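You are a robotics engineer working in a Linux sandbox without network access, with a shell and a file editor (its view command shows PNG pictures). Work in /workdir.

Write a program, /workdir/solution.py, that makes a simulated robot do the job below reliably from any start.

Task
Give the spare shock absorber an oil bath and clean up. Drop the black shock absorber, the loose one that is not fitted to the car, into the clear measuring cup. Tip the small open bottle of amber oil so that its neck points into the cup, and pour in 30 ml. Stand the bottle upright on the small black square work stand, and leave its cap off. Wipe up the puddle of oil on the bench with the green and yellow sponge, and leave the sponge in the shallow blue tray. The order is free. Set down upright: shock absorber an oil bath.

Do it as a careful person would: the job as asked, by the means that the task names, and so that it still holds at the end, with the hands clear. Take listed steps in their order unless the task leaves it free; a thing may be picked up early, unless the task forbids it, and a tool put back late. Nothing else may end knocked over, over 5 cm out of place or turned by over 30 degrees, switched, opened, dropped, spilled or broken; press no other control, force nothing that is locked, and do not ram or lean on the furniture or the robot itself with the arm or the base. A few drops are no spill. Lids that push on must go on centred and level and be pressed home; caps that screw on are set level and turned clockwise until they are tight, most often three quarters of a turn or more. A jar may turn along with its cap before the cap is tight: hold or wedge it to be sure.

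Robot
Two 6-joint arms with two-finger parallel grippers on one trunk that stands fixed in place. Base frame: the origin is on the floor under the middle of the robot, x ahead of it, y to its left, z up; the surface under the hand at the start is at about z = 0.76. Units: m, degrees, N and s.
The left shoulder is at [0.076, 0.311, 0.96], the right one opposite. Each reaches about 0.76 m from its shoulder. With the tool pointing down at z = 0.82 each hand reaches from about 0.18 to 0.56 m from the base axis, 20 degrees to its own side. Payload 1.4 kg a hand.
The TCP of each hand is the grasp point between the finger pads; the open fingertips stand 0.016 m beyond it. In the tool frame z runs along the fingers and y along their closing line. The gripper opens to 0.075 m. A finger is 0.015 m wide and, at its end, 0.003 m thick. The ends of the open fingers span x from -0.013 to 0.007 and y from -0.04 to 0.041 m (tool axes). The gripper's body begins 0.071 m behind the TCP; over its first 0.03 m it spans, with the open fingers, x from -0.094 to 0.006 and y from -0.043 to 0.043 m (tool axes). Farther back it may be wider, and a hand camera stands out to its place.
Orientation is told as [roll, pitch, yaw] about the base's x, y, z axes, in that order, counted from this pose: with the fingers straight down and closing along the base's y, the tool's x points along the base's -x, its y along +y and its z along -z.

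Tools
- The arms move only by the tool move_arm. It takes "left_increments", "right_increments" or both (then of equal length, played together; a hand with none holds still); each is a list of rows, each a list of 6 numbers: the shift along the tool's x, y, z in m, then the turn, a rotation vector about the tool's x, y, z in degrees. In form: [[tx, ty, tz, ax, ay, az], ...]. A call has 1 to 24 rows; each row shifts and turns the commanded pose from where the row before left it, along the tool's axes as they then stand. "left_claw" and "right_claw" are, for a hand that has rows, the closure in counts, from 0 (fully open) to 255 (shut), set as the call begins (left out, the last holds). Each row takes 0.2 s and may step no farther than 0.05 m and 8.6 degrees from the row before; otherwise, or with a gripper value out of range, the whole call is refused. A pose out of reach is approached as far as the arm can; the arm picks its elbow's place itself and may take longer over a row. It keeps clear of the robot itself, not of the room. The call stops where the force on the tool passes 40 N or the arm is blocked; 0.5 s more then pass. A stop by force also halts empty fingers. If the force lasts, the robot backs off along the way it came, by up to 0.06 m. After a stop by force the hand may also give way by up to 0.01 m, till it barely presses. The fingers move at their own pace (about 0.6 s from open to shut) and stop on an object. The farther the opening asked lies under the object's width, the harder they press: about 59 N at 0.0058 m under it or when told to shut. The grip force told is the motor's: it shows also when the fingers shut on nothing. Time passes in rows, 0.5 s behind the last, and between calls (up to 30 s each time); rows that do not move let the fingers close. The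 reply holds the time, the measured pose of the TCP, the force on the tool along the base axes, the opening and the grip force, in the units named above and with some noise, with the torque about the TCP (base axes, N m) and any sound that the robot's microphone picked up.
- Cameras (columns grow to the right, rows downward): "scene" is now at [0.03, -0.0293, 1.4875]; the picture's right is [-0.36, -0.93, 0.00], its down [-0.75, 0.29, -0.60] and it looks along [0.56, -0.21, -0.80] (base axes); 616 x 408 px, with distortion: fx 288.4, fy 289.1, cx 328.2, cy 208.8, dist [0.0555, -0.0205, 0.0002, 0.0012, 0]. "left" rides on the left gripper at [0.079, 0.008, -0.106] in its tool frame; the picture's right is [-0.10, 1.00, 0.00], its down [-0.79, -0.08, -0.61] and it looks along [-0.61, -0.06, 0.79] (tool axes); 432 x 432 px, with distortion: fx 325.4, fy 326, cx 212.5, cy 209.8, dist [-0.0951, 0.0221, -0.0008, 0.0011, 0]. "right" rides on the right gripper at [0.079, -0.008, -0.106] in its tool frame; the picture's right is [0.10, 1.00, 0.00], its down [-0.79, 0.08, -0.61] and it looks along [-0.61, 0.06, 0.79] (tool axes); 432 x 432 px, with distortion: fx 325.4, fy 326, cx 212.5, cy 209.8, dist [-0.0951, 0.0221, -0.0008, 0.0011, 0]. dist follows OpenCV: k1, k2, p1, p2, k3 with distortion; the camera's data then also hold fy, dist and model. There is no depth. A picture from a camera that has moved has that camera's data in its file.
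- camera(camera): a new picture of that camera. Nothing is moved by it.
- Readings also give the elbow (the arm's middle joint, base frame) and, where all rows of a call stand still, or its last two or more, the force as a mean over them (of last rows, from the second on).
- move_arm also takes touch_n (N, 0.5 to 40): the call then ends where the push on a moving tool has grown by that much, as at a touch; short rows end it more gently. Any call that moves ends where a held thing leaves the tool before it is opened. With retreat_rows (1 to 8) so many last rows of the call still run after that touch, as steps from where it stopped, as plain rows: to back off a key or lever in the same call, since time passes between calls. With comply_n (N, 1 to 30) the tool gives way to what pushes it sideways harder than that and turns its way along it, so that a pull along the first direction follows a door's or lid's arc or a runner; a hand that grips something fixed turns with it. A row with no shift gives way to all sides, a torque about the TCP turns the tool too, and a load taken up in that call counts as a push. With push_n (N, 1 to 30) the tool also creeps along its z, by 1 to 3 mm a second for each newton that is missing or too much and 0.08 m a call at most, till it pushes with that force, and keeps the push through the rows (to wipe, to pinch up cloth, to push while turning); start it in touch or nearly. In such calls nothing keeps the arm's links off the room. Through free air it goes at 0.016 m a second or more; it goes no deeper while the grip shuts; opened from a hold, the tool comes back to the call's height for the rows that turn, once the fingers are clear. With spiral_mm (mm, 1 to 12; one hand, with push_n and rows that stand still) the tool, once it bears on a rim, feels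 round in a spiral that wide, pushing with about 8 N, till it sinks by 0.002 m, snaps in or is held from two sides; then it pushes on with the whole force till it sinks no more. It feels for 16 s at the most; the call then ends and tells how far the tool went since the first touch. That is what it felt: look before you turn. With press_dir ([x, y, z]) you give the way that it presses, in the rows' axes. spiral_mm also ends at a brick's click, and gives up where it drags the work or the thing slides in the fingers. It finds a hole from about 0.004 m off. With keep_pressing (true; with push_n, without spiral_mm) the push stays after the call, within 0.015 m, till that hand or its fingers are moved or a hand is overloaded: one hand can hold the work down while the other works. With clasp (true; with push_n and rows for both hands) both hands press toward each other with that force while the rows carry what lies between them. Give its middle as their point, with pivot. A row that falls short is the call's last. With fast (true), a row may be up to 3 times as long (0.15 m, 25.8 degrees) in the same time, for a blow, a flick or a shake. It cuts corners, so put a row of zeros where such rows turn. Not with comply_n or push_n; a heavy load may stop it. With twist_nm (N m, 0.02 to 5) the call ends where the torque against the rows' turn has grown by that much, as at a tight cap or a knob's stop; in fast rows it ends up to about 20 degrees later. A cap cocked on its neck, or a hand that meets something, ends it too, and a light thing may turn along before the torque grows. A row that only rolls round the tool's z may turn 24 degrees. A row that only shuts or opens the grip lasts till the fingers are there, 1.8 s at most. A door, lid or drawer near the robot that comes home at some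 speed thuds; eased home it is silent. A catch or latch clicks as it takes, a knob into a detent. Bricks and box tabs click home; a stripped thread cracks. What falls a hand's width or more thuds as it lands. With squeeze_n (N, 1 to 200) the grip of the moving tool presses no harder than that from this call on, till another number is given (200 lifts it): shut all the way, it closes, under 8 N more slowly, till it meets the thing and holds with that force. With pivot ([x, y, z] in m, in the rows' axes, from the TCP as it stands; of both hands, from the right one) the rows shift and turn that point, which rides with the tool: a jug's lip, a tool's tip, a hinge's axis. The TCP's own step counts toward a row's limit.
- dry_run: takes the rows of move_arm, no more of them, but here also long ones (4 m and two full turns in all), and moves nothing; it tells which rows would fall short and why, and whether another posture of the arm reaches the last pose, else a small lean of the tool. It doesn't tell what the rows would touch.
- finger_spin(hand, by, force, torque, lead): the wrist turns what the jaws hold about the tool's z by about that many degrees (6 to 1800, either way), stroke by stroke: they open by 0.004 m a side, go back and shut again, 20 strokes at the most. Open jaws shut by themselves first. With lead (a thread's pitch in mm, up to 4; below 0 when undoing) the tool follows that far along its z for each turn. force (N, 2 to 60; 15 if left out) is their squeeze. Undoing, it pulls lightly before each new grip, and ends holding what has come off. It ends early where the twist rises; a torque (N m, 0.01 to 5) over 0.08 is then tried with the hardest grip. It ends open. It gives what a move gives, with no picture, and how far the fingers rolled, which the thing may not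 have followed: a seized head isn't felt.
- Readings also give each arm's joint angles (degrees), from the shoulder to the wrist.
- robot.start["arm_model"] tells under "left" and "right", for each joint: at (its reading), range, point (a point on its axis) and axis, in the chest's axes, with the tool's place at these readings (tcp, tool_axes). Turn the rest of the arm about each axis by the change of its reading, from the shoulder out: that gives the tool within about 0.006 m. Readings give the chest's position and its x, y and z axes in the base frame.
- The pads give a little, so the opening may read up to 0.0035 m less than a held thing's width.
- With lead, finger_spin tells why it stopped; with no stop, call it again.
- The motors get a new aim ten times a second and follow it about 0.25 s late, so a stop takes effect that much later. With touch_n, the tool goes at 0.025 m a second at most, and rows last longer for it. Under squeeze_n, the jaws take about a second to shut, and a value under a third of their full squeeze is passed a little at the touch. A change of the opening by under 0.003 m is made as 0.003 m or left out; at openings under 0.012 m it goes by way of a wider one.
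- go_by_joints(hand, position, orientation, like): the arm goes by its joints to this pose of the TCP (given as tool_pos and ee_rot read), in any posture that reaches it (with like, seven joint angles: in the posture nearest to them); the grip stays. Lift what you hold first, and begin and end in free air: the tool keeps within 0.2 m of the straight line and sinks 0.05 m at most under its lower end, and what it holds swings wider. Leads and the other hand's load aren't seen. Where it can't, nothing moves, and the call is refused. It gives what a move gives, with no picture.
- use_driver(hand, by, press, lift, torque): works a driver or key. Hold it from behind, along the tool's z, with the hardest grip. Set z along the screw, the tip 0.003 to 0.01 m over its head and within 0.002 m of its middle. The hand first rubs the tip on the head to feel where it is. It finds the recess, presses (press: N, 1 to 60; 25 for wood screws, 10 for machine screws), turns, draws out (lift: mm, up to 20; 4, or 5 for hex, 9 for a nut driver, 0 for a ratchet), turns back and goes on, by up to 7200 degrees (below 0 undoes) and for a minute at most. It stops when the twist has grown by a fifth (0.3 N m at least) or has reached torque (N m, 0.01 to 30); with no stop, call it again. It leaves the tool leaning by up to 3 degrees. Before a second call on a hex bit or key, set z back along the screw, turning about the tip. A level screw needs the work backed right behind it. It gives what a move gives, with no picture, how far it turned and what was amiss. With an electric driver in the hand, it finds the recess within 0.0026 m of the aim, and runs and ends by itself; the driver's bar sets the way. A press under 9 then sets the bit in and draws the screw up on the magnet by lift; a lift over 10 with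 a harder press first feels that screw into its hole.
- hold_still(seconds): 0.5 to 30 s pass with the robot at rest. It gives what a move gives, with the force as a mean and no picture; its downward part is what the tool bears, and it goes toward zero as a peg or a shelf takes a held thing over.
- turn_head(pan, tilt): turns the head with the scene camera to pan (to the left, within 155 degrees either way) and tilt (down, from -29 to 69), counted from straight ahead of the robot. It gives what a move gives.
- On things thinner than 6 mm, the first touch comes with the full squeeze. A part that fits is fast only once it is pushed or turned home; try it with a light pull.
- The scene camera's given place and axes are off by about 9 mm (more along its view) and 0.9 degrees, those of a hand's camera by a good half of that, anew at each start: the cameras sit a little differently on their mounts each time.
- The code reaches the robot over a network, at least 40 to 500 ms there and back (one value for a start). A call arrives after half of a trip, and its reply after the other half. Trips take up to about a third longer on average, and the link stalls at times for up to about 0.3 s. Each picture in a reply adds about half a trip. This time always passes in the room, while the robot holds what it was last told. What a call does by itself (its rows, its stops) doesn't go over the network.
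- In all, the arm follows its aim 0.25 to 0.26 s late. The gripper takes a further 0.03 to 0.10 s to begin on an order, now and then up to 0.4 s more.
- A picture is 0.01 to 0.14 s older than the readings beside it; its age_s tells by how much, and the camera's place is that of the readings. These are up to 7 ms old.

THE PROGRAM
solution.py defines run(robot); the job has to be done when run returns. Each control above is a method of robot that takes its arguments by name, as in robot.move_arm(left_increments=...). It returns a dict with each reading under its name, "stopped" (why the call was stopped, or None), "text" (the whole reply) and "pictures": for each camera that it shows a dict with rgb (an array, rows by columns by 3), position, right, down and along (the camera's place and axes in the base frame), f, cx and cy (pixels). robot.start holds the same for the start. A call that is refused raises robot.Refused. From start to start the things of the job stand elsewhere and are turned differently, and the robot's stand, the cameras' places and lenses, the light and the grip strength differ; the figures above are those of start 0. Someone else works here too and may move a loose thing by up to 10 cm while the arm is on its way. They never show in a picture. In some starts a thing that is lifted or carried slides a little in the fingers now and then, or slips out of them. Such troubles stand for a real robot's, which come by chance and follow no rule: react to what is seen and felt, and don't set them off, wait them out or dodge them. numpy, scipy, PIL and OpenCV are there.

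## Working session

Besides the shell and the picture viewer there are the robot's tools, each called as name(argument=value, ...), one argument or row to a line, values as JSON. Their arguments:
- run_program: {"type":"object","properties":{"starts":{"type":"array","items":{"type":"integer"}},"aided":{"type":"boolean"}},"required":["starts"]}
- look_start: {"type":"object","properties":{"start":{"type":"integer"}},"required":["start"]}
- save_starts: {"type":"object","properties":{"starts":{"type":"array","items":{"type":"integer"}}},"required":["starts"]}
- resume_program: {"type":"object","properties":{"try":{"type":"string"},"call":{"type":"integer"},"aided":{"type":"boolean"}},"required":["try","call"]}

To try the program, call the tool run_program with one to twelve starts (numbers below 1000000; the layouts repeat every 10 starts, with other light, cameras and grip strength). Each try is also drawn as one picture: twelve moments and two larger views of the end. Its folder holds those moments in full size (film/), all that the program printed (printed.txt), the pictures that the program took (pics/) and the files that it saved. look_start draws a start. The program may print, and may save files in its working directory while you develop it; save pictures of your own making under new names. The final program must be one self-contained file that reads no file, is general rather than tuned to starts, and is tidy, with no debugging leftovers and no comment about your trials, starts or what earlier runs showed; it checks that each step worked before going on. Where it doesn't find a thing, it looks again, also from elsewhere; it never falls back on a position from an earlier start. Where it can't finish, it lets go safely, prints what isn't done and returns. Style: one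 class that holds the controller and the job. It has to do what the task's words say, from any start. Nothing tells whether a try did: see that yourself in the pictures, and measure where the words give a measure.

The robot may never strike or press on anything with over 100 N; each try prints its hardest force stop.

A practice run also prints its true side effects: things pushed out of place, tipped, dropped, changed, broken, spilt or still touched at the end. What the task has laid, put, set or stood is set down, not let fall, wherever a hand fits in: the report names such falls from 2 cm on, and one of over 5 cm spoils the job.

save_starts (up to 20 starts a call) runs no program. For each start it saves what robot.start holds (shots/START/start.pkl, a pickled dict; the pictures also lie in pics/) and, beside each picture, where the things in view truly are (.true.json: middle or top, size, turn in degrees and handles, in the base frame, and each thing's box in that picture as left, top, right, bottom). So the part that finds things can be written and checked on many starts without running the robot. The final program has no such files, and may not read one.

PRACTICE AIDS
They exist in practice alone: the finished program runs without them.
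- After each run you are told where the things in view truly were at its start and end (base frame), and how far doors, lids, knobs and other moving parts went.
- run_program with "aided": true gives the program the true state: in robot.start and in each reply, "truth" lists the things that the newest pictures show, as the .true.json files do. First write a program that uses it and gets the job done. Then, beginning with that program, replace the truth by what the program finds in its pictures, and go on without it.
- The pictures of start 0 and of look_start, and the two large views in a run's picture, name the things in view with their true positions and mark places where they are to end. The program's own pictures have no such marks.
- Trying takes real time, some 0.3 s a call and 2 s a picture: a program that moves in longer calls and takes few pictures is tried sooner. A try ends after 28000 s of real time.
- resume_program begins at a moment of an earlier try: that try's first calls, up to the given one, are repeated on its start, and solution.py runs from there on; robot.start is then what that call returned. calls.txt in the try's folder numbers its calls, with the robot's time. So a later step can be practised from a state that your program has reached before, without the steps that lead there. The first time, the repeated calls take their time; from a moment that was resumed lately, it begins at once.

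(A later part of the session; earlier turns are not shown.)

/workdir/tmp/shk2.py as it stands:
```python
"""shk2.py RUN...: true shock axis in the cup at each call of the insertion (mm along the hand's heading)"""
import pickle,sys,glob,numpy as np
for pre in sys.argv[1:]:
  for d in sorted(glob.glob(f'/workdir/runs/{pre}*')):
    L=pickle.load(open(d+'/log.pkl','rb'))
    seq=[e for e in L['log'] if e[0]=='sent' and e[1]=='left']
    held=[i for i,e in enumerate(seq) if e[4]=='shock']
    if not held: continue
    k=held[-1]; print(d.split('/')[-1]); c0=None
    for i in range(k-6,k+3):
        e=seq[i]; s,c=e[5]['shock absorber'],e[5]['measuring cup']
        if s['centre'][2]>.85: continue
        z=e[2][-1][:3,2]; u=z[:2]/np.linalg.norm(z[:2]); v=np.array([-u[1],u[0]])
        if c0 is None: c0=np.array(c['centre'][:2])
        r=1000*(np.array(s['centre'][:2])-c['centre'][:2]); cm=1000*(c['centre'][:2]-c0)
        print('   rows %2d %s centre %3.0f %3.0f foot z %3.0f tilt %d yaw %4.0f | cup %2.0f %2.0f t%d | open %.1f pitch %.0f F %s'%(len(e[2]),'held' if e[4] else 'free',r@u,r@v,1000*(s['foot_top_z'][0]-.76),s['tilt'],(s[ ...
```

```bash
cd /workdir && cat src/00_head.py src/05_models.py src/10_state.py
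```

```text
"""Oil bath for a shock absorber: pour the oil, stand the bottle away, put the shock in, wipe up.

Poses are 4x4 matrices in the base frame, lengths are metres and angles degrees. One Kalman filter
holds the errors of the arms and cameras together with the poses of the things; it is fed by
fitting the things' outlines to edges in the pictures.
"""
import re

import cv2
import numpy as np
from scipy import ndimage
from scipy.spatial.distance import cdist
from scipy.spatial.transform import Rotation

X, Y, Z = np.eye(3)
BENCH = 0.76
OPEN = 0.075
SIDES = ("left", "right")


def turn(vector):
    """Pose(s) turned by a rotation vector."""
    vector = np.asarray(vector, float)
    pose = np.tile(np.eye(4), vector.shape[:-1] + (1, 1))
    matrices = Rotation.from_rotvec(vector.reshape(-1, 3), degrees=True).as_matrix()
    pose[..., :3, :3] = matrices.reshape(vector.shape + (3,))
    return pose


def about(axis, angle):
    return turn(np.multiply.outer(angle, axis))


def shift(vector):
    vector = np.asarray(vector, float)
    pose = np.tile(np.eye(4), vector.shape[:-1] + (1, 1))
    pose[..., :3, 3] = vector
    return pose


def along(axis, length):
    return shift(np.multiply.outer(length, axis))


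def nudge(six):
    """Pose(s) from a shift and a rotation vector."""
    return shift(six[..., :3]) @ turn(six[..., 3:])


def place(pose):
    return pose[..., :3, 3]


def rotvec(pose):
    return Rotation.from_matrix(pose[..., :3, :3]).as_rotvec(degrees=True)


def heading(vector):
    return np.degrees(np.arctan2(vector[..., 1], vector[..., 0]))


def length(vector):
    return np.linalg.norm(vector, axis=-1)


def apply(pose, points):
    return points @ np.swapaxes(pose[..., :3, :3], -1, -2) + pose[..., None, :3, 3]


def hand(yaw, lean=0.0, side=0.0):
    """Tool attitude: fingers down, tipped forward by lean and sideways by side, facing yaw."""
    return about(Z, yaw) @ about(X, side) @ about(Y, 180.0 - np.asarray(lean))


def grid(*axes):
    """Every combination of the given values, one flat array for each argument."""
    return [a.ravel().astype(float) for a in np.meshgrid(*axes, indexing="ij")]


def rings(profile, count=32):
    """Points of a body of revolution about z, from (height, radius) pairs."""
    angle = np.linspace(0, 2 * np.pi, count, endpoint=False)
    return np.array([(r * np.cos(a), r * np.sin(a), z) for z, r in profile for a in angle])


def pillow(wide, profile):
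    """Points of the sponge between the fingers, where its ends bulge, from (height, inset) pairs."""
    across = np.sin(np.radians(np.linspace(-90, 90, 15)))
    return np.array([(end * (.048 - .003 * v ** 2 - .008 * v ** 18 - inset), v * (wide / 2 - inset), z)
                     for z, inset in profile for end in (-1, 1) for v in across])


def slab(long, wide, corner, profile):
    """Points of a box with rounded corners, from (height, inset) pairs."""
    angle = np.radians(np.linspace(0, 90, 5))
    return np.array([(i * (long / 2 - corner + (corner - inset) * np.cos(a)),
                      j * (wide / 2 - corner + (corner - inset) * np.sin(a)), z)
                     for z, inset in profile for i in (-1, 1) for j in (-1, 1) for a in angle])


def ramp(value, zero, one):
    return np.clip((value - zero) / (one - zero), 0, 1)


# The things, each in a frame that lies in the middle of its foot.
CUP_HEIGHT, CUP_RIM, CUP_FOOT = 0.060, 0.0285, 0.0205
CUP_FLOOR, CUP_BORE, CUP_FLARE = 0.003, 0.0203, 0.114
MOUTH = 0.108
STAND_TOP = 0.050
TRAY_RIM, TRAY_FLOOR = 0.020, 0.003
BOTTLE = rings([(0, .022), (.023, .022), (.046, .022), (.058, .022), (.069, .022), (.077, .0175),
                (.085, .013), (.092, .0115), (.100, .0085), (MOUTH, .0085)], 10)
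SHOCK_AXIS = along(Z, 0.008) @ about(Y, 90.0)

# Outlines: convex parts as (material, points, the span of heights whose outline can be trusted).
SHAPES = {
    "tray": [("blue", slab(.100, .075, .010, [(0, .002), (.003, 0), (.019, 0), (.020, .001)]), (-1, 1))],
    "sponge": [("green", slab(.090, .060, .008, [(.025, 0), (.030, 0), (.032, .002)]), (-1, 1)),
               ("sponge", slab(.090, .060, .008, [(0, .002), (.002, 0), (.030, 0)]), (-1, .022))],
    "stand": [("dark", slab(.100, .080, .008, [(.043, 0), (.048, 0), (.050, .002)]), (-1, 1)),
              ("dark", slab(.108, .086, .008, [(0, 0), (.006, 0)]), (-1, 1))],
    "shock": [("deep", apply(SHOCK_AXIS, rings([(-.022, .005), (-.018, .0078), (.018, .0078),
                                                (.022, .005)], 16)), (-1, 1)),
              ("deep", apply(SHOCK_AXIS, rings([(-.0305, .001), (-.028, .003), (.028, .003),
                                                (.0305, .001)], 12)), (-1, 1))],
    "bottle": [("amber", rings([(.0013, .0203), (.004, .0209), (.030, .0209)]), (-1, .014)),
               ("collar", rings([(.0893, .0112), (.0903, .0121), (.0913, .0112)]), (-1, 1))],
    "cup": [("glass", rings([(0, CUP_FOOT), (CUP_HEIGHT, CUP_RIM)]), (-1, 1))],
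}
# The sponge looks otherwise in the fingers and in the tray, and so do tall things from high above.
SQUEEZED = [("green", pillow(.060, [(.025, 0), (.030, 0), (.032, .002)]), (-1, 1)),
            ("sponge", pillow(.064, [(0, .002), (.002, 0), (.030, 0)]), (-1, .022))]
SOAKED = [("green", slab(.094, .065, .008, [(.025, 0), (.031, 0), (.033, .002)]), (-1, 1))]
FROM_ABOVE = {
    "bottle": [("shade", rings([(0, .021), (.002, .022), (.069, .022), (.092, .0115)]), (-1, .085))],
    "stand": [("matt", slab(.100, .080, .008, [(0, -.003), (.006, -.003), (.048, 0), (.050, .002)]), (-1, 1))],
}
CLOUDS = {name: np.concatenate([part[1] for part in parts]) for name, parts in SHAPES.items()} | {"bottle": BOTTLE}
# What tells a thing from others of its outline: a material, and the points where it shows.
SIGNS = {"tray": ("blue", rings([(.004, .025)], 12)), "sponge": ("green", rings([(.032, .02)], 12)),
         "stand": ("matt", rings([(.050, .03)], 12)), "cup": ("haze", rings([(.045, .015)], 12)),
         "shock": ("spring", np.outer(np.linspace(-.012, .012, 8), X) + .010 * Z),
         "bottle": ("golden", rings([(.004, .010), (.004, .017), (.065, .012)], 12))}
# Room taken on the bench: half length, half width, rounding around these, height.
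FOOTPRINTS = {"tray": (.045, .033, .005, TRAY_RIM), "sponge": (.040, .025, .005, .032),
              "stand": (.047, .037, .005, STAND_TOP), "shock": (.023, 0, .008, .016),
              "bottle": (0, 0, .022, MOUTH), "cup": (0, 0, CUP_RIM, CUP_HEIGHT)}
ROUND = ("bottle", "cup")
ARM = {"bottle": "left", "shock": "left", "sponge": "right"}
# Least and greatest opening of a good hold, opening on the way there, opening asked, squeeze in N.
GRIPS = {"bottle": (.034, .048, OPEN, 0, 25), "shock": (.006, .021, .040, 0, 20),
         "sponge": (.020, .050, OPEN, .040, 200)}
PRESS_OPENING = 0.034
# The lean of the fingers on the lying shock that lets the hand stand it on the floor of the cup.
SLANT = -30.0

# The steps in their order: the things that each needs, its tries, and what is amiss while it is not done.
STEPS = {"wipe": (("sponge",), 6, "the puddle is not wiped up"),
         "stow_sponge": (("sponge", "tray"), 6, "the sponge is not in the tray"),
         "seat_sponge": ((), 3, "the sponge does not lie flat in the tray"),
         "pour": (("bottle", "cup"), 6, "the cup does not hold 30 ml of oil"),
         "stand_bottle": (("bottle", "stand"), 6, "the bottle is not on the work stand"),
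         "bathe_shock": (("shock", "cup"), 6, "the shock absorber is not in the cup")}

# The part of the bench that is searched for oil, and the sponge's sole.
BENCH_MAP = np.stack(np.meshgrid(np.arange(.30, .78, .003), np.arange(-.35, .40, .003), [BENCH]), -1)[:, :, 0]
SOLE = np.stack(grid(np.linspace(-.046, .046, 7), [-.031, 0, .031], [0]), -1)

# Millilitres to pour, and how many of them are left to the smallest tips, since a short column reads low.
DOSE, TOP_UP = 30.0, 3.0
# Blur makes the column of oil look this much taller than the scale on the cup tells.
HALO = 0.0013
# Tilts of the bottle: on its way to the cup, where the first tip starts from, and the most it is given.
READY, FIRST, DEEPEST = 35.0, 70.0, 110.0
# Millilitres for each degree past the brink of pouring: in one short tip, and when left to drain.
TIP_YIELD, DRAIN_YIELD = 1.8, 4.5

# The cost of a pose that cannot be used.
NEVER = 1000.0

# The gripper in the tool frame; a finger's y counts outward from its pad.
FINGERTIP = np.array([(.005, 0, .016), (.005, .002, .016), (-.005, 0, .016), (.006, 0, 0), (.006, .0055, 0),
                      (-.020, 0, 0)])
FINGER_SHANK = np.array([(.006, .005, 0), (.006, .022, -.050), (.006, 0, -.050), (-.020, 0, 0),
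                         (-.050, 0, -.035), (.006, 0, 0)])
FINGER_BALLS = np.array([(.004, .0015, .014, .002), (-.004, .0015, .014, .002), (.002, .004, -.005, .004),
                         (-.020, .004, -.005, .004), (0, .007, -.025, .007), (-.020, .007, -.025, .007),
                         (-.037, .007, -.027, .007), (-.004, .010, -.050, .011), (-.030, .010, -.050, .011),
                         (-.060, .010, -.050, .011), (-.084, .010, -.062, .011)])
BODY_BALLS = np.array([(x, y, -.086, .017) for x in (-.079, -.044, -.009) for y in (-.028, 0, .028)]
                      + [(-.044, 0, -.125, .035), (-.044, 0, -.166, .040), (.079, 0, -.113, .024),
                         (.040, 0, -.113, .008)])

# Joints: azimuth, shoulder, elbow, wrist pitch, wrist yaw, roll.
UPPER_ARM, FOREARM, WRIST_LINK, SHOULDER_OFFSET, LIMB_RADIUS = 0.264, 0.2522, 0.074, 0.020, 0.06
TRUNK_FRONT, TRUNK_TOP = 0.17, 0.93
WRIST = np.array([-0.044, 0.0, -0.1664])
JOINT_LOW = np.array([-120, -88, 17, -74, -88, -118])
JOINT_HIGH = np.array([120, 118, 161, 101, 88, 118])
ELBOW_RESERVE = np.array([0, 0, 4, 0, 0, 0])
# For each joint: its lag by friction and by weight, its give for each N m, and how its error varies with posture.
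FRICTION = np.array([0.2, 0.7, 0.4, 0.25, 0.28, 0.33])
SAG = np.array([0.0, 0.05, -0.25, 0.15, 0.0, 0.0])
BOTTLE_SAG = np.array([0.0, -0.3, -0.2, -0.2, 0.0, 0.0])
SOFTNESS = np.array([0.4, 0.4, 0.37, 1.1, 1.1, 1.1])
DRIFT = np.array([0.15, 0.2, 0.2, 0.3, 0.3, 0.3])


class OilBath:
    """The controller (kinematics, estimate, vision, motion, planning) and the job that it does."""

    def __init__(self, robot):
        self.robot = robot
        self.reading = start = robot.start
        chest = np.array(start["chest position"])
        self.shoulder, self.mount = {}, {}
        for side in SIDES:
            points = np.array(start["arm_model"][side]["point"]) @ np.array(start["chest axes"]) + chest
            self.shoulder[side] = np.r_[points[0, :2], points[1, 2]]
            self.mount[side] = np.linalg.inv(self.read_pose(side)) @ self.told_pose(start["pictures"][side])
        self.command = {side: self.read_pose(side) for side in SIDES}
        self.lead = dict.fromkeys(SIDES, 0.0)
        self.posture = {side: self.joints(side) for side in SIDES}

        spreads = {("mount", "scene"): [.005, .005, .008, .6, .6, .6]}
        for side in SIDES:
            spreads["joints", side] = [.5, .6, .6, 2, 2, 2]
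            spreads["drift", side] = DRIFT
            spreads["mount", side] = [.003, .003, .005, .4, .4, .4]
        spreads.update({name: np.zeros(6) for name in SHAPES})
        self.slot = {key: slice(6 * i, 6 * i + 6) for i, key in enumerate(spreads)}
        self.cov = np.diag(np.concatenate(list(spreads.values())) ** 2)
        self.state = np.zeros(len(self.cov))
        self.anchor = {}
        self.holder = {}
        self.support = {}
        self.origin = {}
        self.misses = {}
        self.white = {}
        self.shots = {}
        self.done = set()
        self.poured = 0.0
        self.puddle = None

    # ---------------------------------------------------------------- kinematics

    def skeleton(self, side, q):
        """Shoulder, elbow and the two joints of the wrist."""
        slopes = np.radians(np.cumsum(q[..., 1:4], -1))
        links = np.stack([np.sin(slopes), 0 * slopes, np.cos(slopes)], -1) * [[UPPER_ARM], [FOREARM], [WRIST_LINK]]
        points = SHOULDER_OFFSET * X + np.tri(4, 3, -1) @ links
        return apply(shift(self.shoulder[side]) @ about(Z, q[..., 0]), points)

    def forward(self, side, q):
        return (shift(self.skeleton(side, q)[..., 3, :]) @ about(Z, q[..., 0]) @ about(Y, q[..., 1:4].sum(-1))
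                @ about(X, -q[..., 4]) @ about(Z, q[..., 5]) @ shift(-WRIST))

    def inverse(self, side, pose):
        """Joint angles for a pose; a pose out of reach gives a straight elbow."""
        wrist = place(pose @ shift(WRIST)) - self.shoulder[side]
        azimuth = heading(wrist)
        local = about(Z, -azimuth) @ pose
        pitch = np.arctan2(local[..., 0, 2], local[..., 2, 2]) % (2 * np.pi)
        yaw = np.arcsin(np.clip(local[..., 1, 2], -1, 1))
        roll = heading((about(X, np.degrees(yaw)) @ about(Y, -np.degrees(pitch)) @ local)[..., :3, 0])
        out = length(wrist[..., :2]) - SHOULDER_OFFSET - WRIST_LINK * np.sin(pitch)
        up = wrist[..., 2] - WRIST_LINK * np.cos(pitch)
        elbow = np.arccos(np.clip((out ** 2 + up ** 2 - UPPER_ARM ** 2 - FOREARM ** 2)
                                  / (2 * UPPER_ARM * FOREARM), -1, 1))
        shoulder = np.arctan2(out, up) - np.arctan2(FOREARM * np.sin(elbow), UPPER_ARM + FOREARM * np.cos(elbow))
        return np.stack([azimuth, *np.degrees([shoulder, elbow, pitch - shoulder - elbow, yaw]), roll], -1)

    def slack(self, side, pose):
        """How far the joints stay from their limits at a pose; below zero it is out of reach."""
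        q = self.inverse(side, pose)
        return np.minimum(q - JOINT_LOW, JOINT_HIGH - q).min(-1)

    def read_pose(self, side):
        roll, pitch, yaw = self.reading[side + "_ee_rot"]
        return shift(self.reading[side + "_tool_pos"]) @ about(Z, yaw) @ about(Y, pitch) @ hand(0, 0, roll)

    def joints(self, side):
        return self.inverse(side, self.read_pose(side))

    def opening(self, side):
        return self.reading[side + "_opening"]

    # ---------------------------------------------------------------- estimate

    def offsets(self, side, state=None):
        state = self.state if state is None else state
        return state[..., self.slot["joints", side]] + state[..., self.slot["drift", side]]

    def tool(self, side, state=None):
        return self.forward(side, self.joints(side) + self.offsets(side, state))

    def pose(self, name, state=None):
        """Where a thing is; the name of an arm stands for its tool."""
        if name in SIDES:
            return self.tool(name, state)
        if name not in self.anchor:
            raise RuntimeError(f"the {name} has not been found")
        state = self.state if state is None else state
        pose = self.anchor[name] @ nudge(state[..., self.slot[name]])
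        return self.tool(self.holder[name], state) @ pose if name in self.holder else pose

    def grasp_of(self, name):
        """The tool's pose in the frame of the thing that it holds."""
        return np.linalg.inv(self.pose(name)) @ self.tool(self.holder[name])

    def loosened(self, name, spread):
        """The covariance with all that was known of one thing replaced by this spread."""
        cov, slot = self.cov.copy(), self.slot[name]
        cov[slot], cov[:, slot] = 0, 0
        cov[slot, slot] = np.diag(np.square(spread))
        return cov

    def spread(self, name, size=1.0):
        """How far a thing may have got from where it is believed to be."""
        if name in self.holder:
            return size * np.array([.015, .003, .015, 3, 15, 0 if name in ROUND else 5])
        if self.support.get(name) == "tray":
            return size * np.array([.03, .03, .01, 15, 15, 15])
        return size * np.array([.03, .03, 0, 0, 0, 0 if name in ROUND else 15])

    def assume(self, name, pose, on=None, size=1.0):
        """Start afresh with a thing at this pose: on the bench, on another thing or on an arm."""
        self.holder.pop(name, None)
        self.support.pop(name, None)
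        if on in SIDES:
            self.holder[name] = on
            pose = np.linalg.inv(self.tool(on)) @ pose
        elif on:
            self.support[name] = on
        self.anchor[name] = pose
        self.misses[name] = 0
        self.state[self.slot[name]] = 0
        self.cov = self.loosened(name, self.spread(name, size))

    def jostle(self, name, size):
        """Allow that a touch has shifted a thing."""
        self.cov[self.slot[name], self.slot[name]] += np.diag(self.spread(name, size) ** 2)

    def age(self, side):
        """The part of an arm's error that goes with its posture fades as the arm moves on."""
        q, slot = self.joints(side), self.slot["drift", side]
        kept = np.exp(-length(q - self.posture[side]) / 60 - 0.02)
        self.posture[side] = q
        self.state[slot] *= kept
        self.cov[slot] *= kept
        self.cov[:, slot] *= kept
        self.cov[slot, slot] += np.diag((1 - kept ** 2) * DRIFT ** 2)

    def correct(self, shot, name, edges, state, cov, rounds=2):
        """Robust iterated Kalman update by edges: new state, covariance and how surprising it was."""
        points, pixels, normals, weights, scale = edges
        steps = np.vstack([np.zeros(len(state)), 1e-5 * np.eye(len(state))])
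        depth = length(place(self.pose(name, state)) - place(self.camera(shot, state)))
        shared = 0.25 + (0.0004 * shot["f"] / depth) ** 2
        for _ in range(rounds):
            misses = ((self.pixels(shot, name, points, state + steps) - pixels) * normals).sum(-1)
            slope = (misses[1:] - misses[0]).T / 1e-5
            trust = weights / (1 + (misses[0] / scale) ** 2) + 1e-4
            noise = np.diag(0.5 * max(1, len(points) / 25) / trust) + shared * (1 + normals @ normals.T)
            expected = slope @ cov @ slope.T
            gain = np.linalg.solve(expected + noise, slope @ cov).T
            news = slope @ (state - self.state) - misses[0]
            state = self.state + gain @ news
        pull = np.linalg.solve(expected + noise, news)
        cov = cov - gain @ slope @ cov
        return state, (cov + cov.T) / 2, pull @ expected @ pull
```

run_program(
  starts=[183,186,193,212,214,217],
  aided=true,
)

```text
start 183: the program ran to its end; ended at 435 s after 226 calls; force stops 0; side effects: none; picture: runs/047_start183/film.png
truly, at the start (base frame, m): shock absorber middle [0.381, 0.145, 0.768], turned 108.0 degrees; measuring cup middle [0.497, 0.216, 0.79], turned -168.0 degrees; shock oil bottle middle [0.521, 0.111, 0.814], turned -24.0 degrees; car work stand top [0.62, 0.1, 0.81], turned 180.0 degrees; sponge middle [0.428, -0.181, 0.776]; parts tray middle [0.555, -0.15, 0.77], turned -167.0 degrees; battery pack middle [0.655, -0.17, 0.771], turned -94.0 degrees; motor wire middle [0.686, -0.412, 0.762], turned -90.0 degrees; solder reel middle [0.665, -0.506, 0.772], turned -90.0 degrees; electric motor middle [0.755, -0.32, 0.787], turned -90.0 degrees; battery pack middle [0.725, -0.16, 0.771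], turned -87.0 degrees; electric motor middle [0.755, -0.38, 0.787], turned -90.0 degrees; oil bottle cap middle [0.66, -0.02, 0.768], turned -90.0 degrees; car work stand middle [0.62, 0.1, 0.785], turned -90.0 degrees; charger mode dial middle [0.831, -0.235, 0.81], turned to 0.0 degrees (shut 0.0, open 120.0)
truly, at the end (base frame, m): shock absorber middle [0.505, 0.215, 0.788], turned -174.0 degrees; measuring cup middle [0.504, 0.215, 0.79], turned -168.0 degrees; shock oil bottle middle [0.614, 0.102, 0.864], turned -66.0 degrees; car work stand top [0.62, 0.1, 0.81], turned -180.0 degrees; sponge middle [0.551, -0.15, 0.78]; parts tray middle [0.551, -0.15, 0.77], turned -168.0 degrees
truly, parts that move: charger mode dial turns from 0 (shut) to 120 (open) degrees: 0 at the start, 0 to 0 on the way, 0 at the end; front left car wheel turns from 0 (shut) to 360 (open) degrees: -0 at the start, -0 to -0 on the way, -0 at the end; front suspension arm turns from 0 (shut) to 6 (open) degrees: -0 at the start, -0 to -0 on the way, -0 at the end; front suspension arm turns from 0 (shut) to 6 (open) degrees: -0 at the start, -0 to -0 on the way, -0 at the end; front right car wheel turns from 0 (shut) to 360 (open) degrees: -0 at the start, -0 to -0 on the way, -0 at the end; left steering hub turns from -18 (shut) to 18 (open) degrees: -0 at the start, -0 to -0 on the way, -0 at the end; right steering hub turns from -18 (shut) to 18 (open) degrees: -0 at the start, -0 to -0 on the way, -0 at the end; kitchen scale tare button slides from 0 (shut) to 2 (open) mm: -0 at the start, -0 to -0 on the way, -0 at the end
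pour: the bottle slipped from the fingers
bathe_shock: the shock is not where it was expected
bathe_shock: the cup is not where it was expected
The cup was last measured at 29.8 ml of oil.

start 186: the program ran to its end; ended at 349 s after 177 calls; force stops 0; side effects: none; picture: runs/047_start186/film.png
truly, at the start (base frame, m): shock absorber middle [0.466, 0.08, 0.768], turned -9.0 degrees; measuring cup middle [0.569, 0.163, 0.79], turned 62.0 degrees; shock oil bottle middle [0.652, -0.041, 0.814], turned 143.0 degrees; car work stand top [0.72, 0.05, 0.81], turned 180.0 degrees; sponge middle [0.482, -0.202, 0.776]; parts tray middle [0.653, -0.199, 0.77], turned 38.0 degrees
truly, at the end (base frame, m): shock absorber middle [0.583, 0.158, 0.794], turned 170.0 degrees; measuring cup middle [0.573, 0.162, 0.79], turned 62.0 degrees; shock oil bottle middle [0.714, 0.053, 0.864], turned 173.0 degrees; car work stand top [0.72, 0.05, 0.81], turned 180.0 degrees; sponge middle [0.649, -0.205, 0.781]; parts tray middle [0.648, -0.203, 0.77], turned 40.0 degrees
truly, parts that move: front left car wheel turns from 0 (shut) to 360 (open) degrees: -0 at the start, -0 to -0 on the way, -0 at the end; front suspension arm turns from 0 (shut) to 6 (open) degrees: -0 at the start, -0 to -0 on the way, -0 at the end; front suspension arm turns from 0 (shut) to 6 (open) degrees: -0 at the start, -0 to -0 on the way, -0 at the end; front right car wheel turns from 0 (shut) to 360 (open) degrees: -0 at the start, -0 to -0 on the way, -0 at the end; right steering hub turns from -18 (shut) to 18 (open) degrees: -0 at the start, -0 to -0 on the way, -0 at the end; kitchen scale tare button slides from 0 (shut) to 2 (open) mm: -0 at the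 start, -0 to -0 on the way, -0 at the end; left steering hub turns from -18 (shut) to 18 (open) degrees: -0 at the start, -0 to -0 on the way, -0 at the end; charger mode dial turns from 0 (shut) to 120 (open) degrees: 0 at the start, 0 to 0 on the way, 0 at the end
bathe_shock: the shock is not where it was expected
The cup was last measured at 29.4 ml of oil.

start 193: the program ran to its end; ended at 262 s after 152 calls; force stops 0; side effects: none; picture: runs/047_start193/film.png
truly, at the start (base frame, m): shock absorber middle [0.381, 0.145, 0.768], turned 108.0 degrees; measuring cup middle [0.497, 0.216, 0.79], turned -168.0 degrees; shock oil bottle middle [0.521, 0.111, 0.814], turned -24.0 degrees; car work stand top [0.62, 0.1, 0.81], turned 180.0 degrees; sponge middle [0.428, -0.181, 0.776]; parts tray middle [0.555, -0.15, 0.77], turned -167.0 degrees; battery pack middle [0.655, -0.17, 0.771], turned -94.0 degrees; solder reel middle [0.665, -0.506, 0.772], turned -90.0 degrees; electric motor middle [0.755, -0.32, 0.787], turned -90.0 degrees; battery pack middle [0.725, -0.16, 0.771], turned -87.0 degrees; electric motor middle [0.755, -0.38, 0.787], turned -90.0 degrees; oil bottle cap middle [0.66, -0.02, 0.768], turned -90.0 degrees; car work stand middle [0.62, 0.1, 0.785], turned -90.0 degrees; charger mode dial middle [0.831, -0.235, 0.81], turned to 0.0 degrees (shut 0.0, open 120.0)
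truly, at the end (base frame, m): shock absorber middle [0.496, 0.214, 0.788], turned -114.0 degrees; measuring cup middle [0.497, 0.216, 0.79], turned -168.0 degrees; shock oil bottle middle [0.618, 0.104, 0.864], turned -65.0 degrees; car work stand top [0.62, 0.1, 0.81], turned -180.0 degrees; sponge middle [0.549, -0.149, 0.781]; parts tray middle [0.549, -0.149, 0.77], turned -169.0 degrees
truly, parts that move: charger mode dial turns from 0 (shut) to 120 (open) degrees: 0 at the start, 0 to 0 on the way, 0 at the end; front left car wheel turns from 0 (shut) to 360 (open) degrees: -0 at the start, -0 to -0 on the way, -0 at the end; front suspension arm turns from 0 (shut) to 6 (open) degrees: -0 at the start, -0 to -0 on the way, -0 at the end; left steering hub turns from -18 (shut) to 18 (open) degrees: -0 at the start, -0 to -0 on the way, -0 at the end; front suspension arm turns from 0 (shut) to 6 (open) degrees: -0 at the start, -0 to -0 on the way, -0 at the end; right steering hub turns from -18 (shut) to 18 (open) degrees: -0 at the start, -0 to -0 on the way, -0 at the end; front right car wheel turns from 0 (shut) to 360 (open) degrees: -0 at the start, -0 to -0 on the way, -0 at the end; kitchen scale tare button slides from 0 (shut) to 2 (open) mm: -0 at the start, -0 to -0 on the way, -0 at the end
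The cup was last measured at 29.1 ml of oil.

start 212: the program ran to its end; ended at 366 s after 184 calls; force stops 0; side effects: none; picture: runs/047_start212/film.png
truly, at the start (base frame, m): shock absorber middle [0.506, 0.197, 0.768], turned -7.0 degrees; measuring cup middle [0.558, 0.275, 0.79], turned 0.0 degrees; shock oil bottle middle [0.575, -0.028, 0.814], turned 178.0 degrees; car work stand top [0.67, 0.1, 0.81], turned 180.0 degrees; sponge middle [0.421, -0.134, 0.776]; parts tray middle [0.549, -0.167, 0.77], turned -51.0 degrees; motor wire middle [0.701, -0.412, 0.762], turned -80.0 degrees; battery pack middle [0.705, -0.17, 0.771], turned -94.0 degrees; motor wire middle [0.736, -0.412, 0.762], turned -90.0 degrees; battery pack middle [0.775, -0.16, 0.771], turned -87.0 degrees; electric motor middle [0.805, -0.32, 0.787], turned -90.0 degrees; electric motor middle [0.805, -0.38, 0.787], turned -90.0 degrees; oil bottle cap middle [0.71, -0.02, 0.768], turned -90.0 degrees
truly, at the end (base frame, m): shock absorber middle [0.572, 0.275, 0.794], turned -151.0 degrees; measuring cup middle [0.56, 0.275, 0.79], turned 0.0 degrees; shock oil bottle middle [0.666, 0.101, 0.864], turned -157.0 degrees; car work stand top [0.67, 0.1, 0.81], turned -180.0 degrees; sponge middle [0.549, -0.16, 0.78]; parts tray middle [0.547, -0.162, 0.77], turned -52.0 degrees
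truly, parts that move: front left car wheel turns from 0 (shut) to 360 (open) degrees: -0 at the start, -0 to -0 on the way, -0 at the end; front suspension arm turns from 0 (shut) to 6 (open) degrees: -0 at the start, -0 to -0 on the way, -0 at the end; front suspension arm turns from 0 (shut) to 6 (open) degrees: -0 at the start, -0 to -0 on the way, -0 at the end; front right car wheel turns from 0 (shut) to 360 (open) degrees: -0 at the start, -0 to -0 on the way, -0 at the end; right steering hub turns from -18 (shut) to 18 (open) degrees: -0 at the start, -0 to -0 on the way, -0 at the end; left steering hub turns from -18 (shut) to 18 (open) degrees: -0 at the start, -0 to -0 on the way, -0 at the end; motor shaft turns from 0 (shut) to 360 (open) degrees: 0 at the start, 0 to 0 on the way, 0 at the end; charger mode dial turns from 0 (shut) to 120 (open) degrees: 0 at the start, 0 to 0 on the way, 0 at the end
The cup was last measured at 30.6 ml of oil.

start 214: the program ran to its end; ended at 272 s after 159 calls; force stops 0; side effects: none; picture: runs/047_start214/film.png
truly, at the start (base frame, m): shock absorber middle [0.467, 0.166, 0.768], turned 20.0 degrees; measuring cup middle [0.585, 0.138, 0.79], turned -154.0 degrees; shock oil bottle middle [0.64, -0.057, 0.814], turned -15.0 degrees; car work stand top [0.72, 0.05, 0.81], turned 180.0 degrees; sponge middle [0.466, -0.14, 0.776]; parts tray middle [0.621, -0.187, 0.77], turned 110.0 degrees
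truly, at the end (base frame, m): shock absorber middle [0.595, 0.133, 0.794], turned -174.0 degrees; measuring cup middle [0.586, 0.138, 0.79], turned -154.0 degrees; shock oil bottle middle [0.706, 0.056, 0.864], turned 13.0 degrees; car work stand top [0.72, 0.05, 0.81], turned 180.0 degrees; sponge middle [0.619, -0.198, 0.78]; parts tray middle [0.618, -0.198, 0.77], turned 109.0 degrees
truly, parts that move: front left car wheel turns from 0 (shut) to 360 (open) degrees: -0 at the start, -0 to -0 on the way, -0 at the end; front suspension arm turns from 0 (shut) to 6 (open) degrees: -0 at the start, -0 to -0 on the way, -0 at the end; front suspension arm turns from 0 (shut) to 6 (open) degrees: -0 at the start, -0 to -0 on the way, -0 at the end; front right car wheel turns from 0 (shut) to 360 (open) degrees: -0 at the start, -0 to -0 on the way, -0 at the end; right steering hub turns from -18 (shut) to 18 (open) degrees: -0 at the start, -0 to -0 on the way, -0 at the end; left steering hub turns from -18 (shut) to 18 (open) degrees: -0 at the start, -0 to -0 on the way, -0 at the end; charger mode dial turns from 0 (shut) to 120 (open) degrees: 0 at the start, 0 to 0 on the way, 0 at the end; motor shaft turns from 0 (shut) to 360 (open) degrees: 0 at the start, 0 to 0 on the way, 0 at the end
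The cup was last measured at 30.2 ml of oil.

start 217: the program ran to its end; ended at 258 s after 138 calls; force stops 0; side effects: none; picture: runs/047_start217/film.png
truly, at the start (base frame, m): shock absorber middle [0.379, 0.201, 0.768], turned 53.0 degrees; measuring cup middle [0.49, 0.159, 0.79], turned -122.0 degrees; shock oil bottle middle [0.508, -0.114, 0.814], turned -109.0 degrees; car work stand top [0.62, 0.1, 0.81], turned 180.0 degrees; sponge middle [0.389, -0.087, 0.776]; parts tray middle [0.458, -0.22, 0.77], turned -108.0 degrees; car work stand middle [0.62, 0.1, 0.785], turned -90.0 degrees
truly, at the end (base frame, m): shock absorber middle [0.508, 0.154, 0.794], turned -166.0 degrees; measuring cup middle [0.498, 0.157, 0.79], turned -122.0 degrees; shock oil bottle middle [0.616, 0.095, 0.864], turned -61.0 degrees; car work stand top [0.62, 0.1, 0.81], turned 180.0 degrees; sponge middle [0.457, -0.228, 0.78]; parts tray middle [0.456, -0.227, 0.77], turned -108.0 degrees
truly, parts that move: front left car wheel turns from 0 (shut) to 360 (open) degrees: -0 at the start, -0 to -0 on the way, -0 at the end; front suspension arm turns from 0 (shut) to 6 (open) degrees: -0 at the start, -0 to -0 on the way, -0 at the end; front suspension arm turns from 0 (shut) to 6 (open) degrees: -0 at the start, -0 to -0 on the way, -0 at the end; front right car wheel turns from 0 (shut) to 360 (open) degrees: -0 at the start, -0 to -0 on the way, -0 at the end; left steering hub turns from -18 (shut) to 18 (open) degrees: -0 at the start, -0 to -0 on the way, -0 at the end; kitchen scale tare button slides from 0 (shut) to 2 (open) mm: -0 at the start, -0 to -0 on the way, -0 at the end; charger mode dial turns from 0 (shut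) to 120 (open) degrees: 0 at the start, 0 to 0 on the way, 0 at the end; charger start key slides from 0 (shut) to 2 (open) mm: -0 at the start, -0 to -0 on the way, -0 at the end
The cup was last measured at 30.1 ml of oil.
```

```bash
cd /workdir; python tmp/shk2.py 047; for d in runs/047_*; do echo $d; grep -E "^(bath|rest|grasping|releasing)|bathe_shock" $d/printed.txt | tail -12; done; ls runs/047_start183
```

```text
047_start183
   rows  1 free centre -121   5 foot z  -8 tilt 52 yaw    3 | cup  0  0 t0 | open 14.6 pitch 31 F [-0.6, -2.6, 2.4]
   rows  6 held centre -120  -2 foot z  31 tilt 52 yaw    6 | cup  0  0 t0 | open 14.6 pitch 31 F [-0.3, -0.8, -2.9]
   rows  9 held centre  -0   2 foot z  19 tilt 85 yaw   16 | cup  0  0 t0 | open 14.4 pitch -51 F [1.0, 0.7, 1.6]
   rows  2 held centre   2  -1 foot z  12 tilt 85 yaw   15 | cup  0  0 t0 | open 14.4 pitch -50 F [-4.5, 1.2, 1.3]
   rows  7 held centre   2  -1 foot z   2 tilt 84 yaw   17 | cup  6  0 t0 | open 14.4 pitch -52 F [-2.0, -0.7, 4.1]
   rows  1 free centre   1   0 foot z  -1 tilt 83 yaw   20 | cup  7  1 t0 | open 22.4 pitch -52 F [-1.3, 0.2, 2.0]
   rows  9 free centre   1   0 foot z  -1 tilt 83 yaw   19 | cup  7  1 t0 | open 22.4 pitch -50 F [-0.2, -0.6, -3.4]
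047_start186
   rows  8 held centre   1   0 foot z  20 tilt 89 yaw    5 | cup  0  0 t0 | open 14.8 pitch -51 F [0.0, -0.2, 2.4]
   rows  2 held centre   6  -1 foot z  14 tilt 89 yaw    5 | cup  0  0 t0 | open 14.8 pitch -50 F [-3.4, 1.6, 1.2]
   rows  2 held centre   8  -2 foot z  16 tilt 89 yaw    5 | cup  0  0 t0 | open 14.8 pitch -51 F [0.2, -0.7, -1.5]
   rows  7 held centre   7  -2 foot z   2 tilt 89 yaw    4 | cup  4  0 t0 | open 14.8 pitch -52 F [-0.2, -0.9, 4.5]
   rows  1 free centre  11  -1 foot z   1 tilt 90 yaw    8 | cup  4  0 t0 | open 22.9 pitch -51 F [-3.1, 0.9, 2.1]
   rows  9 free centre  11  -1 foot z   1 tilt 90 yaw    7 | cup  4  0 t0 | open 22.9 pitch -51 F [-0.1, -0.1, -2.2]
047_start193
   rows  8 held centre   4   3 foot z  24 tilt 82 yaw   27 | cup  0  0 t0 | open 15.1 pitch -51 F [0.8, -1.5, 2.1]
   rows  2 held centre   9   3 foot z  20 tilt 82 yaw   28 | cup  0  0 t0 | open 15.1 pitch -51 F [-3.8, 1.0, 2.1]
   rows  2 held centre  10   4 foot z  22 tilt 82 yaw   28 | cup  0  0 t0 | open 15.1 pitch -51 F [1.9, -0.4, -2.7]
   rows  7 held centre  10   2 foot z   2 tilt 80 yaw   25 | cup  0  0 t0 | open 15.1 pitch -51 F [0.0, 0.9, 3.1]
   rows  1 free centre  12  -0 foot z   2 tilt 77 yaw   -3 | cup  0  0 t0 | open 23.0 pitch -51 F [-0.3, 0.6, 2.1]
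   rows  9 free centre  -0  -2 foot z  -4 tilt 95 yaw   80 | cup  0  0 t0 | open 23.0 pitch -52 F [-1.0, -0.6, -3.2]
047_start212
   rows  8 held centre   0   0 foot z  16 tilt 85 yaw   50 | cup  0  0 t0 | open 14.8 pitch -52 F [-5.0, -0.1, 2.0]
   rows  2 held centre   6  -0 foot z  15 tilt 85 yaw   50 | cup  0  0 t0 | open 14.8 pitch -53 F [-0.2, -1.0, 0.6]
   rows  2 held centre   9  -1 foot z  18 tilt 85 yaw   53 | cup  0  0 t0 | open 14.8 pitch -53 F [-1.0, 0.4, -4.1]
   rows  2 held centre   9  -1 foot z  19 tilt 85 yaw   54 | cup  0  0 t0 | open 14.8 pitch -53 F [4.2, 1.0, -2.2]
   rows  7 held centre   9  -0 foot z   2 tilt 83 yaw   44 | cup  2 -0 t0 | open 14.8 pitch -54 F [-4.7, 0.7, 2.7]
   rows  1 free centre  12  -0 foot z   2 tilt 77 yaw   28 | cup  2 -0 t0 | open 23.0 pitch -54 F [-1.5, -0.3, -0.5]
   rows  8 free centre  12  -0 foot z   2 tilt 77 yaw   27 | cup  2 -0 t0 | open 23.0 pitch -53 F [-0.5, 0.4, -2.8]
047_start214
   rows  8 held centre   2  -0 foot z  25 tilt 80 yaw   42 | cup  0  0 t0 | open 15.4 pitch -52 F [-1.6, 0.7, 0.6]
   rows  2 held centre   6   1 foot z  20 tilt 80 yaw   38 | cup  0  0 t0 | open 15.4 pitch -51 F [-1.6, 0.6, 0.5]
   rows  2 held centre   7  -2 foot z  21 tilt 80 yaw   41 | cup  0  0 t0 | open 15.4 pitch -51 F [-4.4, 0.9, -1.0]
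   rows  2 held centre   9   0 foot z  24 tilt 81 yaw   41 | cup  0  0 t0 | open 15.4 pitch -52 F [-4.8, 0.6, 0.2]
   rows  8 held centre   8  -0 foot z   2 tilt 81 yaw   43 | cup  0  0 t0 | open 15.4 pitch -52 F [3.4, 0.1, 0.2]
   rows  1 free centre  10  -2 foot z   1 tilt 73 yaw   27 | cup  1  0 t0 | open 23.0 pitch -52 F [-2.5, 0.8, 0.8]
   rows  9 free centre  10  -2 foot z   1 tilt 73 yaw   25 | cup  1  0 t0 | open 23.0 pitch -52 F [-0.3, -0.4, -2.8]
047_start217
   rows  1 free centre -48 109 foot z   0 tilt 1 yaw    8 | cup  0  0 t0 | open 15.0 pitch 30 F [-0.8, 0.7, 2.0]
   rows  6 held centre -53 107 foot z  39 tilt 1 yaw   11 | cup  0  0 t0 | open 15.0 pitch 30 F [-0.7, 0.4, -1.7]
   rows  8 held centre   4  -1 foot z  20 tilt 81 yaw   42 | cup  0  0 t0 | open 15.0 pitch -52 F [0.8, 0.5, 1.3]
   rows  2 held centre   8  -1 foot z  14 tilt 81 yaw   42 | cup  0  0 t0 | open 15.0 pitch -51 F [-3.6, 0.0, 0.5]
   rows  7 held centre   6  -0 foot z   2 tilt 82 yaw   48 | cup  7 -0 t0 | open 15.0 pitch -53 F [-2.1, 0.3, 4.3]
   rows  1 free centre  11   0 foot z   1 tilt 74 yaw   30 | cup  8  0 t0 | open 23.1 pitch -53 F [0.6, -0.6, 0.0]
   rows  9 free centre  10  -0 foot z   1 tilt 74 yaw   30 | cup  8  0 t0 | open 23.1 pitch -51 F [0.8, -0.9, -1.9]
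runs/047_start183
bathe_shock: the shock is not where it was expected
bathe_shock: the cup is not where it was expected
runs/047_start186
bathe_shock: the shock is not where it was expected
runs/047_start193
runs/047_start212
runs/047_start214
runs/047_start217
calls.txt
film
film.png
log.pkl
out.txt
pics
printed.txt
solution.py
```

```bash
cd /workdir && cat src/30_motion.py && cat dev/hooks.py && cat src/98_note.py
```

```text
    # ---------------------------------------------------------------- motion

    def load(self, side):
        return next((name for name, holder in self.holder.items() if holder == side), None)

    def holds(self, side, name):
        return GRIPS[name][0] < self.opening(side) < GRIPS[name][1] and self.reading[side + "_grip_force"] > 2.5

    def send(self, side, poses, **options):
        """Play poses in the robot's own reckoning, one row each unless they lie too far apart."""
        poses = list(poses)
        while poses:
            part = [self.command[side]]
            while poses and len(part) <= 24:
                step = np.linalg.inv(part[-1]) @ poses[0]
                count = 1 + int(max(length(place(step)) / .049, length(rotvec(step)) / 8.5))
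                part.append(poses.pop(0) if count == 1 else self.line(part[-1], poses[0], count)[0])
            steps = np.linalg.inv(part[:-1]) @ part[1:]
            rows = np.c_[place(steps), rotvec(steps)].tolist()
            self.reading = self.robot.move_arm(**{side + "_increments": rows}, **options)
            stopped, name = self.reading["stopped"], self.load(side)
            short = "out of reach" in self.reading["text"]
            self.command[side] = self.read_pose(side) if stopped or short else part[-1]
            self.note("sent", side, np.array(part[1:]))
            if name and not self.holds(side, name):
                self.set_free(name)
                raise RuntimeError(f"the {name} slipped from the fingers")
            if stopped and "left the tool" in stopped:
                poses = part[1 + int(re.search(r"row (\d+)", stopped)[1]):] + poses
            elif stopped or short:
                raise RuntimeError(f"the {side} arm was stopped: {stopped or 'out of reach'}")

    def grip(self, side, opening, squeeze=200):
        claw = int(np.clip(255 * (1 - opening / OPEN), 0, 255))
        self.send(side, self.command[side][None], squeeze_n=squeeze, **{side + "_claw": claw})

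    def drive(self, side, postures, rest=1):
        """Play true joint angles, one row each, leading each joint by what its friction holds back."""
        q = self.joints(side)
        sag = SAG + (self.load(side) == "bottle") * BOTTLE_SAG
        lead = np.clip(self.inverse(side, self.command[side]) - q, sag - 3 * FRICTION, sag + 3 * FRICTION)
        rows = []
        for aim in postures - self.offsets(side):
            step, q = aim - q, aim
            lead = np.where(step > 0, np.maximum(lead, np.minimum(lead + 5 * step, sag + FRICTION)),
                            np.minimum(lead, np.maximum(lead + 5 * step, sag - FRICTION)))
            rows.append(np.clip(q + lead, JOINT_LOW - ELBOW_RESERVE, JOINT_HIGH))
        self.lead[side] = lead
        self.send(side, self.forward(side, np.array(rows + rows[-1:] * rest)))

    def rebase(self, side):
        """An arm at rest in free air shows what it is told, give or take friction; a brush may have changed that."""
        told = self.forward(side, self.joints(side) + self.lead[side])
        gap = np.linalg.inv(told) @ self.command[side]
        excess = max(1, length(place(gap)) / 0.013, length(rotvec(gap)) / 2.4)
        if excess > 1: self.note("rebased", place(gap), rotvec(gap))
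        self.command[side] = told @ nudge(np.r_[place(gap), rotvec(gap)] / excess)

    @staticmethod
    def line(start, goal, count=12):
        share = np.arange(1, count + 1)[:, None] / count
        return (shift(share * (place(goal) - place(start))) @ start
                @ turn(share * rotvec(np.linalg.inv(start) @ goal)))

    def follow(self, side, path, pace=1.0):
        """Move through a dense run of poses, starting and ending gently."""
        path = np.r_[[self.tool(side)], path]
        postures = np.clip(self.inverse(side, path), JOINT_LOW - ELBOW_RESERVE, JOINT_HIGH)
        steps = np.linalg.inv(path[:-1]) @ path[1:]
        rows = np.max([length(place(steps)) / .036, length(rotvec(steps)) / 6.3,
                       np.abs(np.diff(postures, axis=0)).max(1) / 9], axis=0) / pace
        run = np.r_[0, np.cumsum(rows + 1e-6)]
        clock = np.linspace(0, 1, int(run[-1]) + 3)[1:]
        at = run[-1] * (clock - 0.25 * np.sin(2 * np.pi * clock) / (2 * np.pi))
        self.drive(side, np.stack([np.interp(at, run, joint) for joint in postures.T], -1))

    def move(self, side, goal, pace=0.5):
        self.follow(side, self.line(self.tool(side), goal), pace)

    def press(self, side, goal, force):
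        """Bear straight down with the fingertips: each soft joint is led by what that force bends it."""
        start, q = self.tool(side), self.inverse(side, goal)
        heights = place(self.forward(side, q + np.eye(7, 6)) @ along(Z, 0.016))[:, 2]
        levers = np.degrees(heights[6] - heights[:6])
        self.move(side, self.forward(side, q + force * levers * SOFTNESS), 0.15)
        self.move(side, start, 0.4)

    def settle(self, side, goal, within=0.002):
        for _ in range(3):
            if length(place(self.tool(side)) - place(goal)) < within:
                break
            self.drive(side, self.inverse(side, goal)[None])

    def travel(self, side, goal):
        """Go to a pose in free air, over whatever stands on the way or might have been put there."""
        start, name = self.tool(side), self.load(side)
        if name == "bottle":
            path = np.r_[[start], self.line(start, goal, 30)]
        else:
            path = self.forward(side, np.linspace(self.inverse(side, start), self.inverse(side, goal), 31))
        balls = self.balls(self.opening(side), name)
        lowest = (apply(path, balls[:, :3])[..., 2] - balls[:, 3]).min(1) - BENCH
        apart = length(place(path)[:, None, :2] - place(path)[None, :, :2])
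        cruise = 0.04 if name else np.clip(1.5 * np.minimum(apart[0], apart[-1]), 0.04, MOUTH + 0.02)
        need = np.maximum(0.02 - self.room(path, balls, beside=0.02), cruise - lowest)
        raised = self.eased(side, along(Z, np.maximum((need - apart).max(1), 0)) @ path)
        self.follow(side, np.r_[self.line(start, raised[0], 3), raised[1:], self.line(raised[-1], goal, 3)],
                    0.7 if name == "bottle" else 1.0)
        self.rebase(side)
        if length(place(self.tool(side)) - place(goal)) > 0.03:
            raise RuntimeError(f"the {side} arm was held back")

    def eased(self, side, poses):
        """The poses, with the fingers tipped outward as far as it takes to bring them within reach."""
        outward = about(Z, heading(place(poses) - self.shoulder[side]))[..., :3, 1]
        tips = np.multiply.outer(np.arange(0, -31, -1.5), outward)
        options = shift(place(poses)) @ turn(tips) @ shift(-place(poses)) @ poses
        reached = self.inverse(side, options)[..., 2] > JOINT_LOW[2] + 10
        return np.take_along_axis(options, reached.argmax(0)[None, ..., None, None], 0)[0]

    def park(self, side):
        goal = shift([0.25, 0.5 if side == "left" else -0.5, 1.03]) @ hand(0, 10)
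        if self.load(side) == "bottle":
            goal = shift([0.48, 0.48, 0.83]) @ about(Z, 15.0) @ self.grasp_of("bottle")
        if length(place(self.tool(side)) - place(goal)) > 0.04:
            self.travel(side, goal)

    def rise(self, side, height):
        self.move(side, self.eased(side, along(Z, height) @ self.tool(side)))



import pickle, time, traceback
np.set_printoptions(precision=4,suppress=True,linewidth=200)
NAMES={'shock':'shock absorber','cup':'measuring cup','bottle':'shock oil bottle','stand':'car work stand','sponge':'sponge','tray':'parts tray'}
def P(*a):
    with open('out.txt','a') as f: print(*a,file=f)
class Spy:
    def __init__(s,robot): s.r=robot; s.start=robot.start; s.Refused=robot.Refused; s.truth={}; s.take(robot.start); s.pics=[]
    def take(s,r):
        for t in r.get('truth',[]) or []: s.truth[t['name']]=dict(t,t=r.get('t'))
        return r
    def camera(s,camera):
        r=s.take(s.r.camera(camera=camera)); s.pics.append(dict(r['pictures'][camera],camera=camera)); return r
    def __getattr__(s,n): return lambda **k: s.take(getattr(s.r,n)(**k))
class Dev(OilBath):
    def __init__(s,robot):
        s.log=[]; s.info={}; super().__init__(Spy(robot))
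    def slim(s): return {a:b for a,b in s.reading.items() if a not in('pictures','text','arm_model','truth')}
    def snap(s): return pickle.loads(pickle.dumps(dict(state=s.state,cov=s.cov.astype(np.float64),anchor=s.anchor,holder=s.holder,reading=s.slim(),posture=s.posture,white=s.white,truth=s.robot.truth,done=s.done,support=s.support,misses=s.misses,puddle=s.puddle,poured=s.poured)))
    def err(s,name):
        t=s.robot.truth.get(NAMES.get(name))
        if not t or name not in s.anchor: return ''
        c={'shock':.008,'cup':.03,'bottle':.054,'stand':.05,'sponge':.016,'tray':.01}[name]; T=s.pose(name)
        c=.025 if name=='stand' and t.get('centre') else c; e=(place(T@along(Z,c))-(t.get('centre') or t['top']))*1000; o='e(%.0f %.0f %.0f)'%tuple(e)
        if name in('tray','shock') and name not in s.holder: o+=' y%.0f'%((heading(T[:3,0])-t['yaw']+90)%180-90)
        if name=='bottle' and name in s.holder: o+=' t%.0f/%s'%(s.tilt(),t.get('tilt'))
        return o
    def shoot(s,camera):
        sn=s.snap(); sh=super().shoot(camera); sh['i']=len(s.robot.pics)-1; s.log.append(('shoot',sh['i'],sn)); P(f"#{sh['i']} {camera} t={s.reading['t']}"); return sh
    def see(s,shot,name,stray=0.02,least=0.4,leeway=1.0):
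        s.info={}; ok=super().see(shot,name,stray,least,leeway); s.log.append(('see',shot['i'],name,stray,least,ok))
        if s.info or least<.5: P('    ',name,'ok' if ok else 'NO',' '.join(f'{k}{v:.2f}' for k,v in s.info.items()),s.err(name))
        return ok
    def assume(s,name,pose,holder=None,size=1.0):
        if size!=1.0: s.log.append(('assume',name,pose,holder,size,s.slim()))
        super().assume(name,pose,holder,size)
    def search(s,shot,name,within):
        keep=dict(s.anchor),dict(s.support),s.state.copy(),s.cov.copy(); ok=super().search(shot,name,within); t=s.robot.truth.get(NAMES[name])
        if t:
            c=t.get('centre') or t['top']
            if not ok or length(s.spot(name)[:2]-c[:2])>.045: P('  SEARCH WRONG',name,ok,c)
        return ok
    def note(s,k,*a):
        if k=='see': s.info.update(q=a[4],s=a[5])
        elif k=='unmoved': s.info['u']=a[0]
        elif k=='search': P('  search',a[0],a[1][0],next((g for g in a[1] if length(g[1]-a[1][0][1])>.03),None))
        elif k=='sent':
            s.log.append(('sent',a[0],a[1],s.slim(),s.load(a[0]),dict(s.robot.truth)))
            if s.reading['stopped']: P('  STOPPED',s.reading['stopped'][:90],s.opening(a[0]),s.reading[a[0]+'_grip_force'])
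            for k,v in s.reading.items():
                if 'leant' in k or 'out of reach' in k or 'sound' in k or 'heard' in k: P('  REMARK',k,v)
        elif k in('grasping','releasing'):
            t=s.robot.truth.get(NAMES[a[0]],{}); side=ARM[a[0]]; P(' ',k,a[0],s.err(a[0]),t.get('centre'),t.get('tilt'),'tool',place(s.tool(side)),'open',s.opening(side),s.reading[side+'_contact_force'])
        else: P(' ',k,*[np.round(x,4) if not isinstance(x,str) else x for x in a])
    def attempt(s,step,*a):
        def wrapped(*a):
            P('==',step.__name__,*a,s.reading['t'])
            try: step(*a)
            except Exception as e: P('  TROUBLE',repr(e)); raise
        wrapped.__name__=step.__name__
        return super().attempt(wrapped,*a)
def run(robot):
    job=JOB(robot)
    try: job.run()
    except Exception: P(traceback.format_exc()); print(traceback.format_exc()[-600:])
    P('end',job.reading['t'],job.offsets('left'),job.offsets('right'))
    pickle.dump(dict(start=robot.start,log=job.log,pics=job.robot.pics),open('log.pkl','wb'))
AID=True
JOB=Dev
    def note(self, *a):
        pass
```

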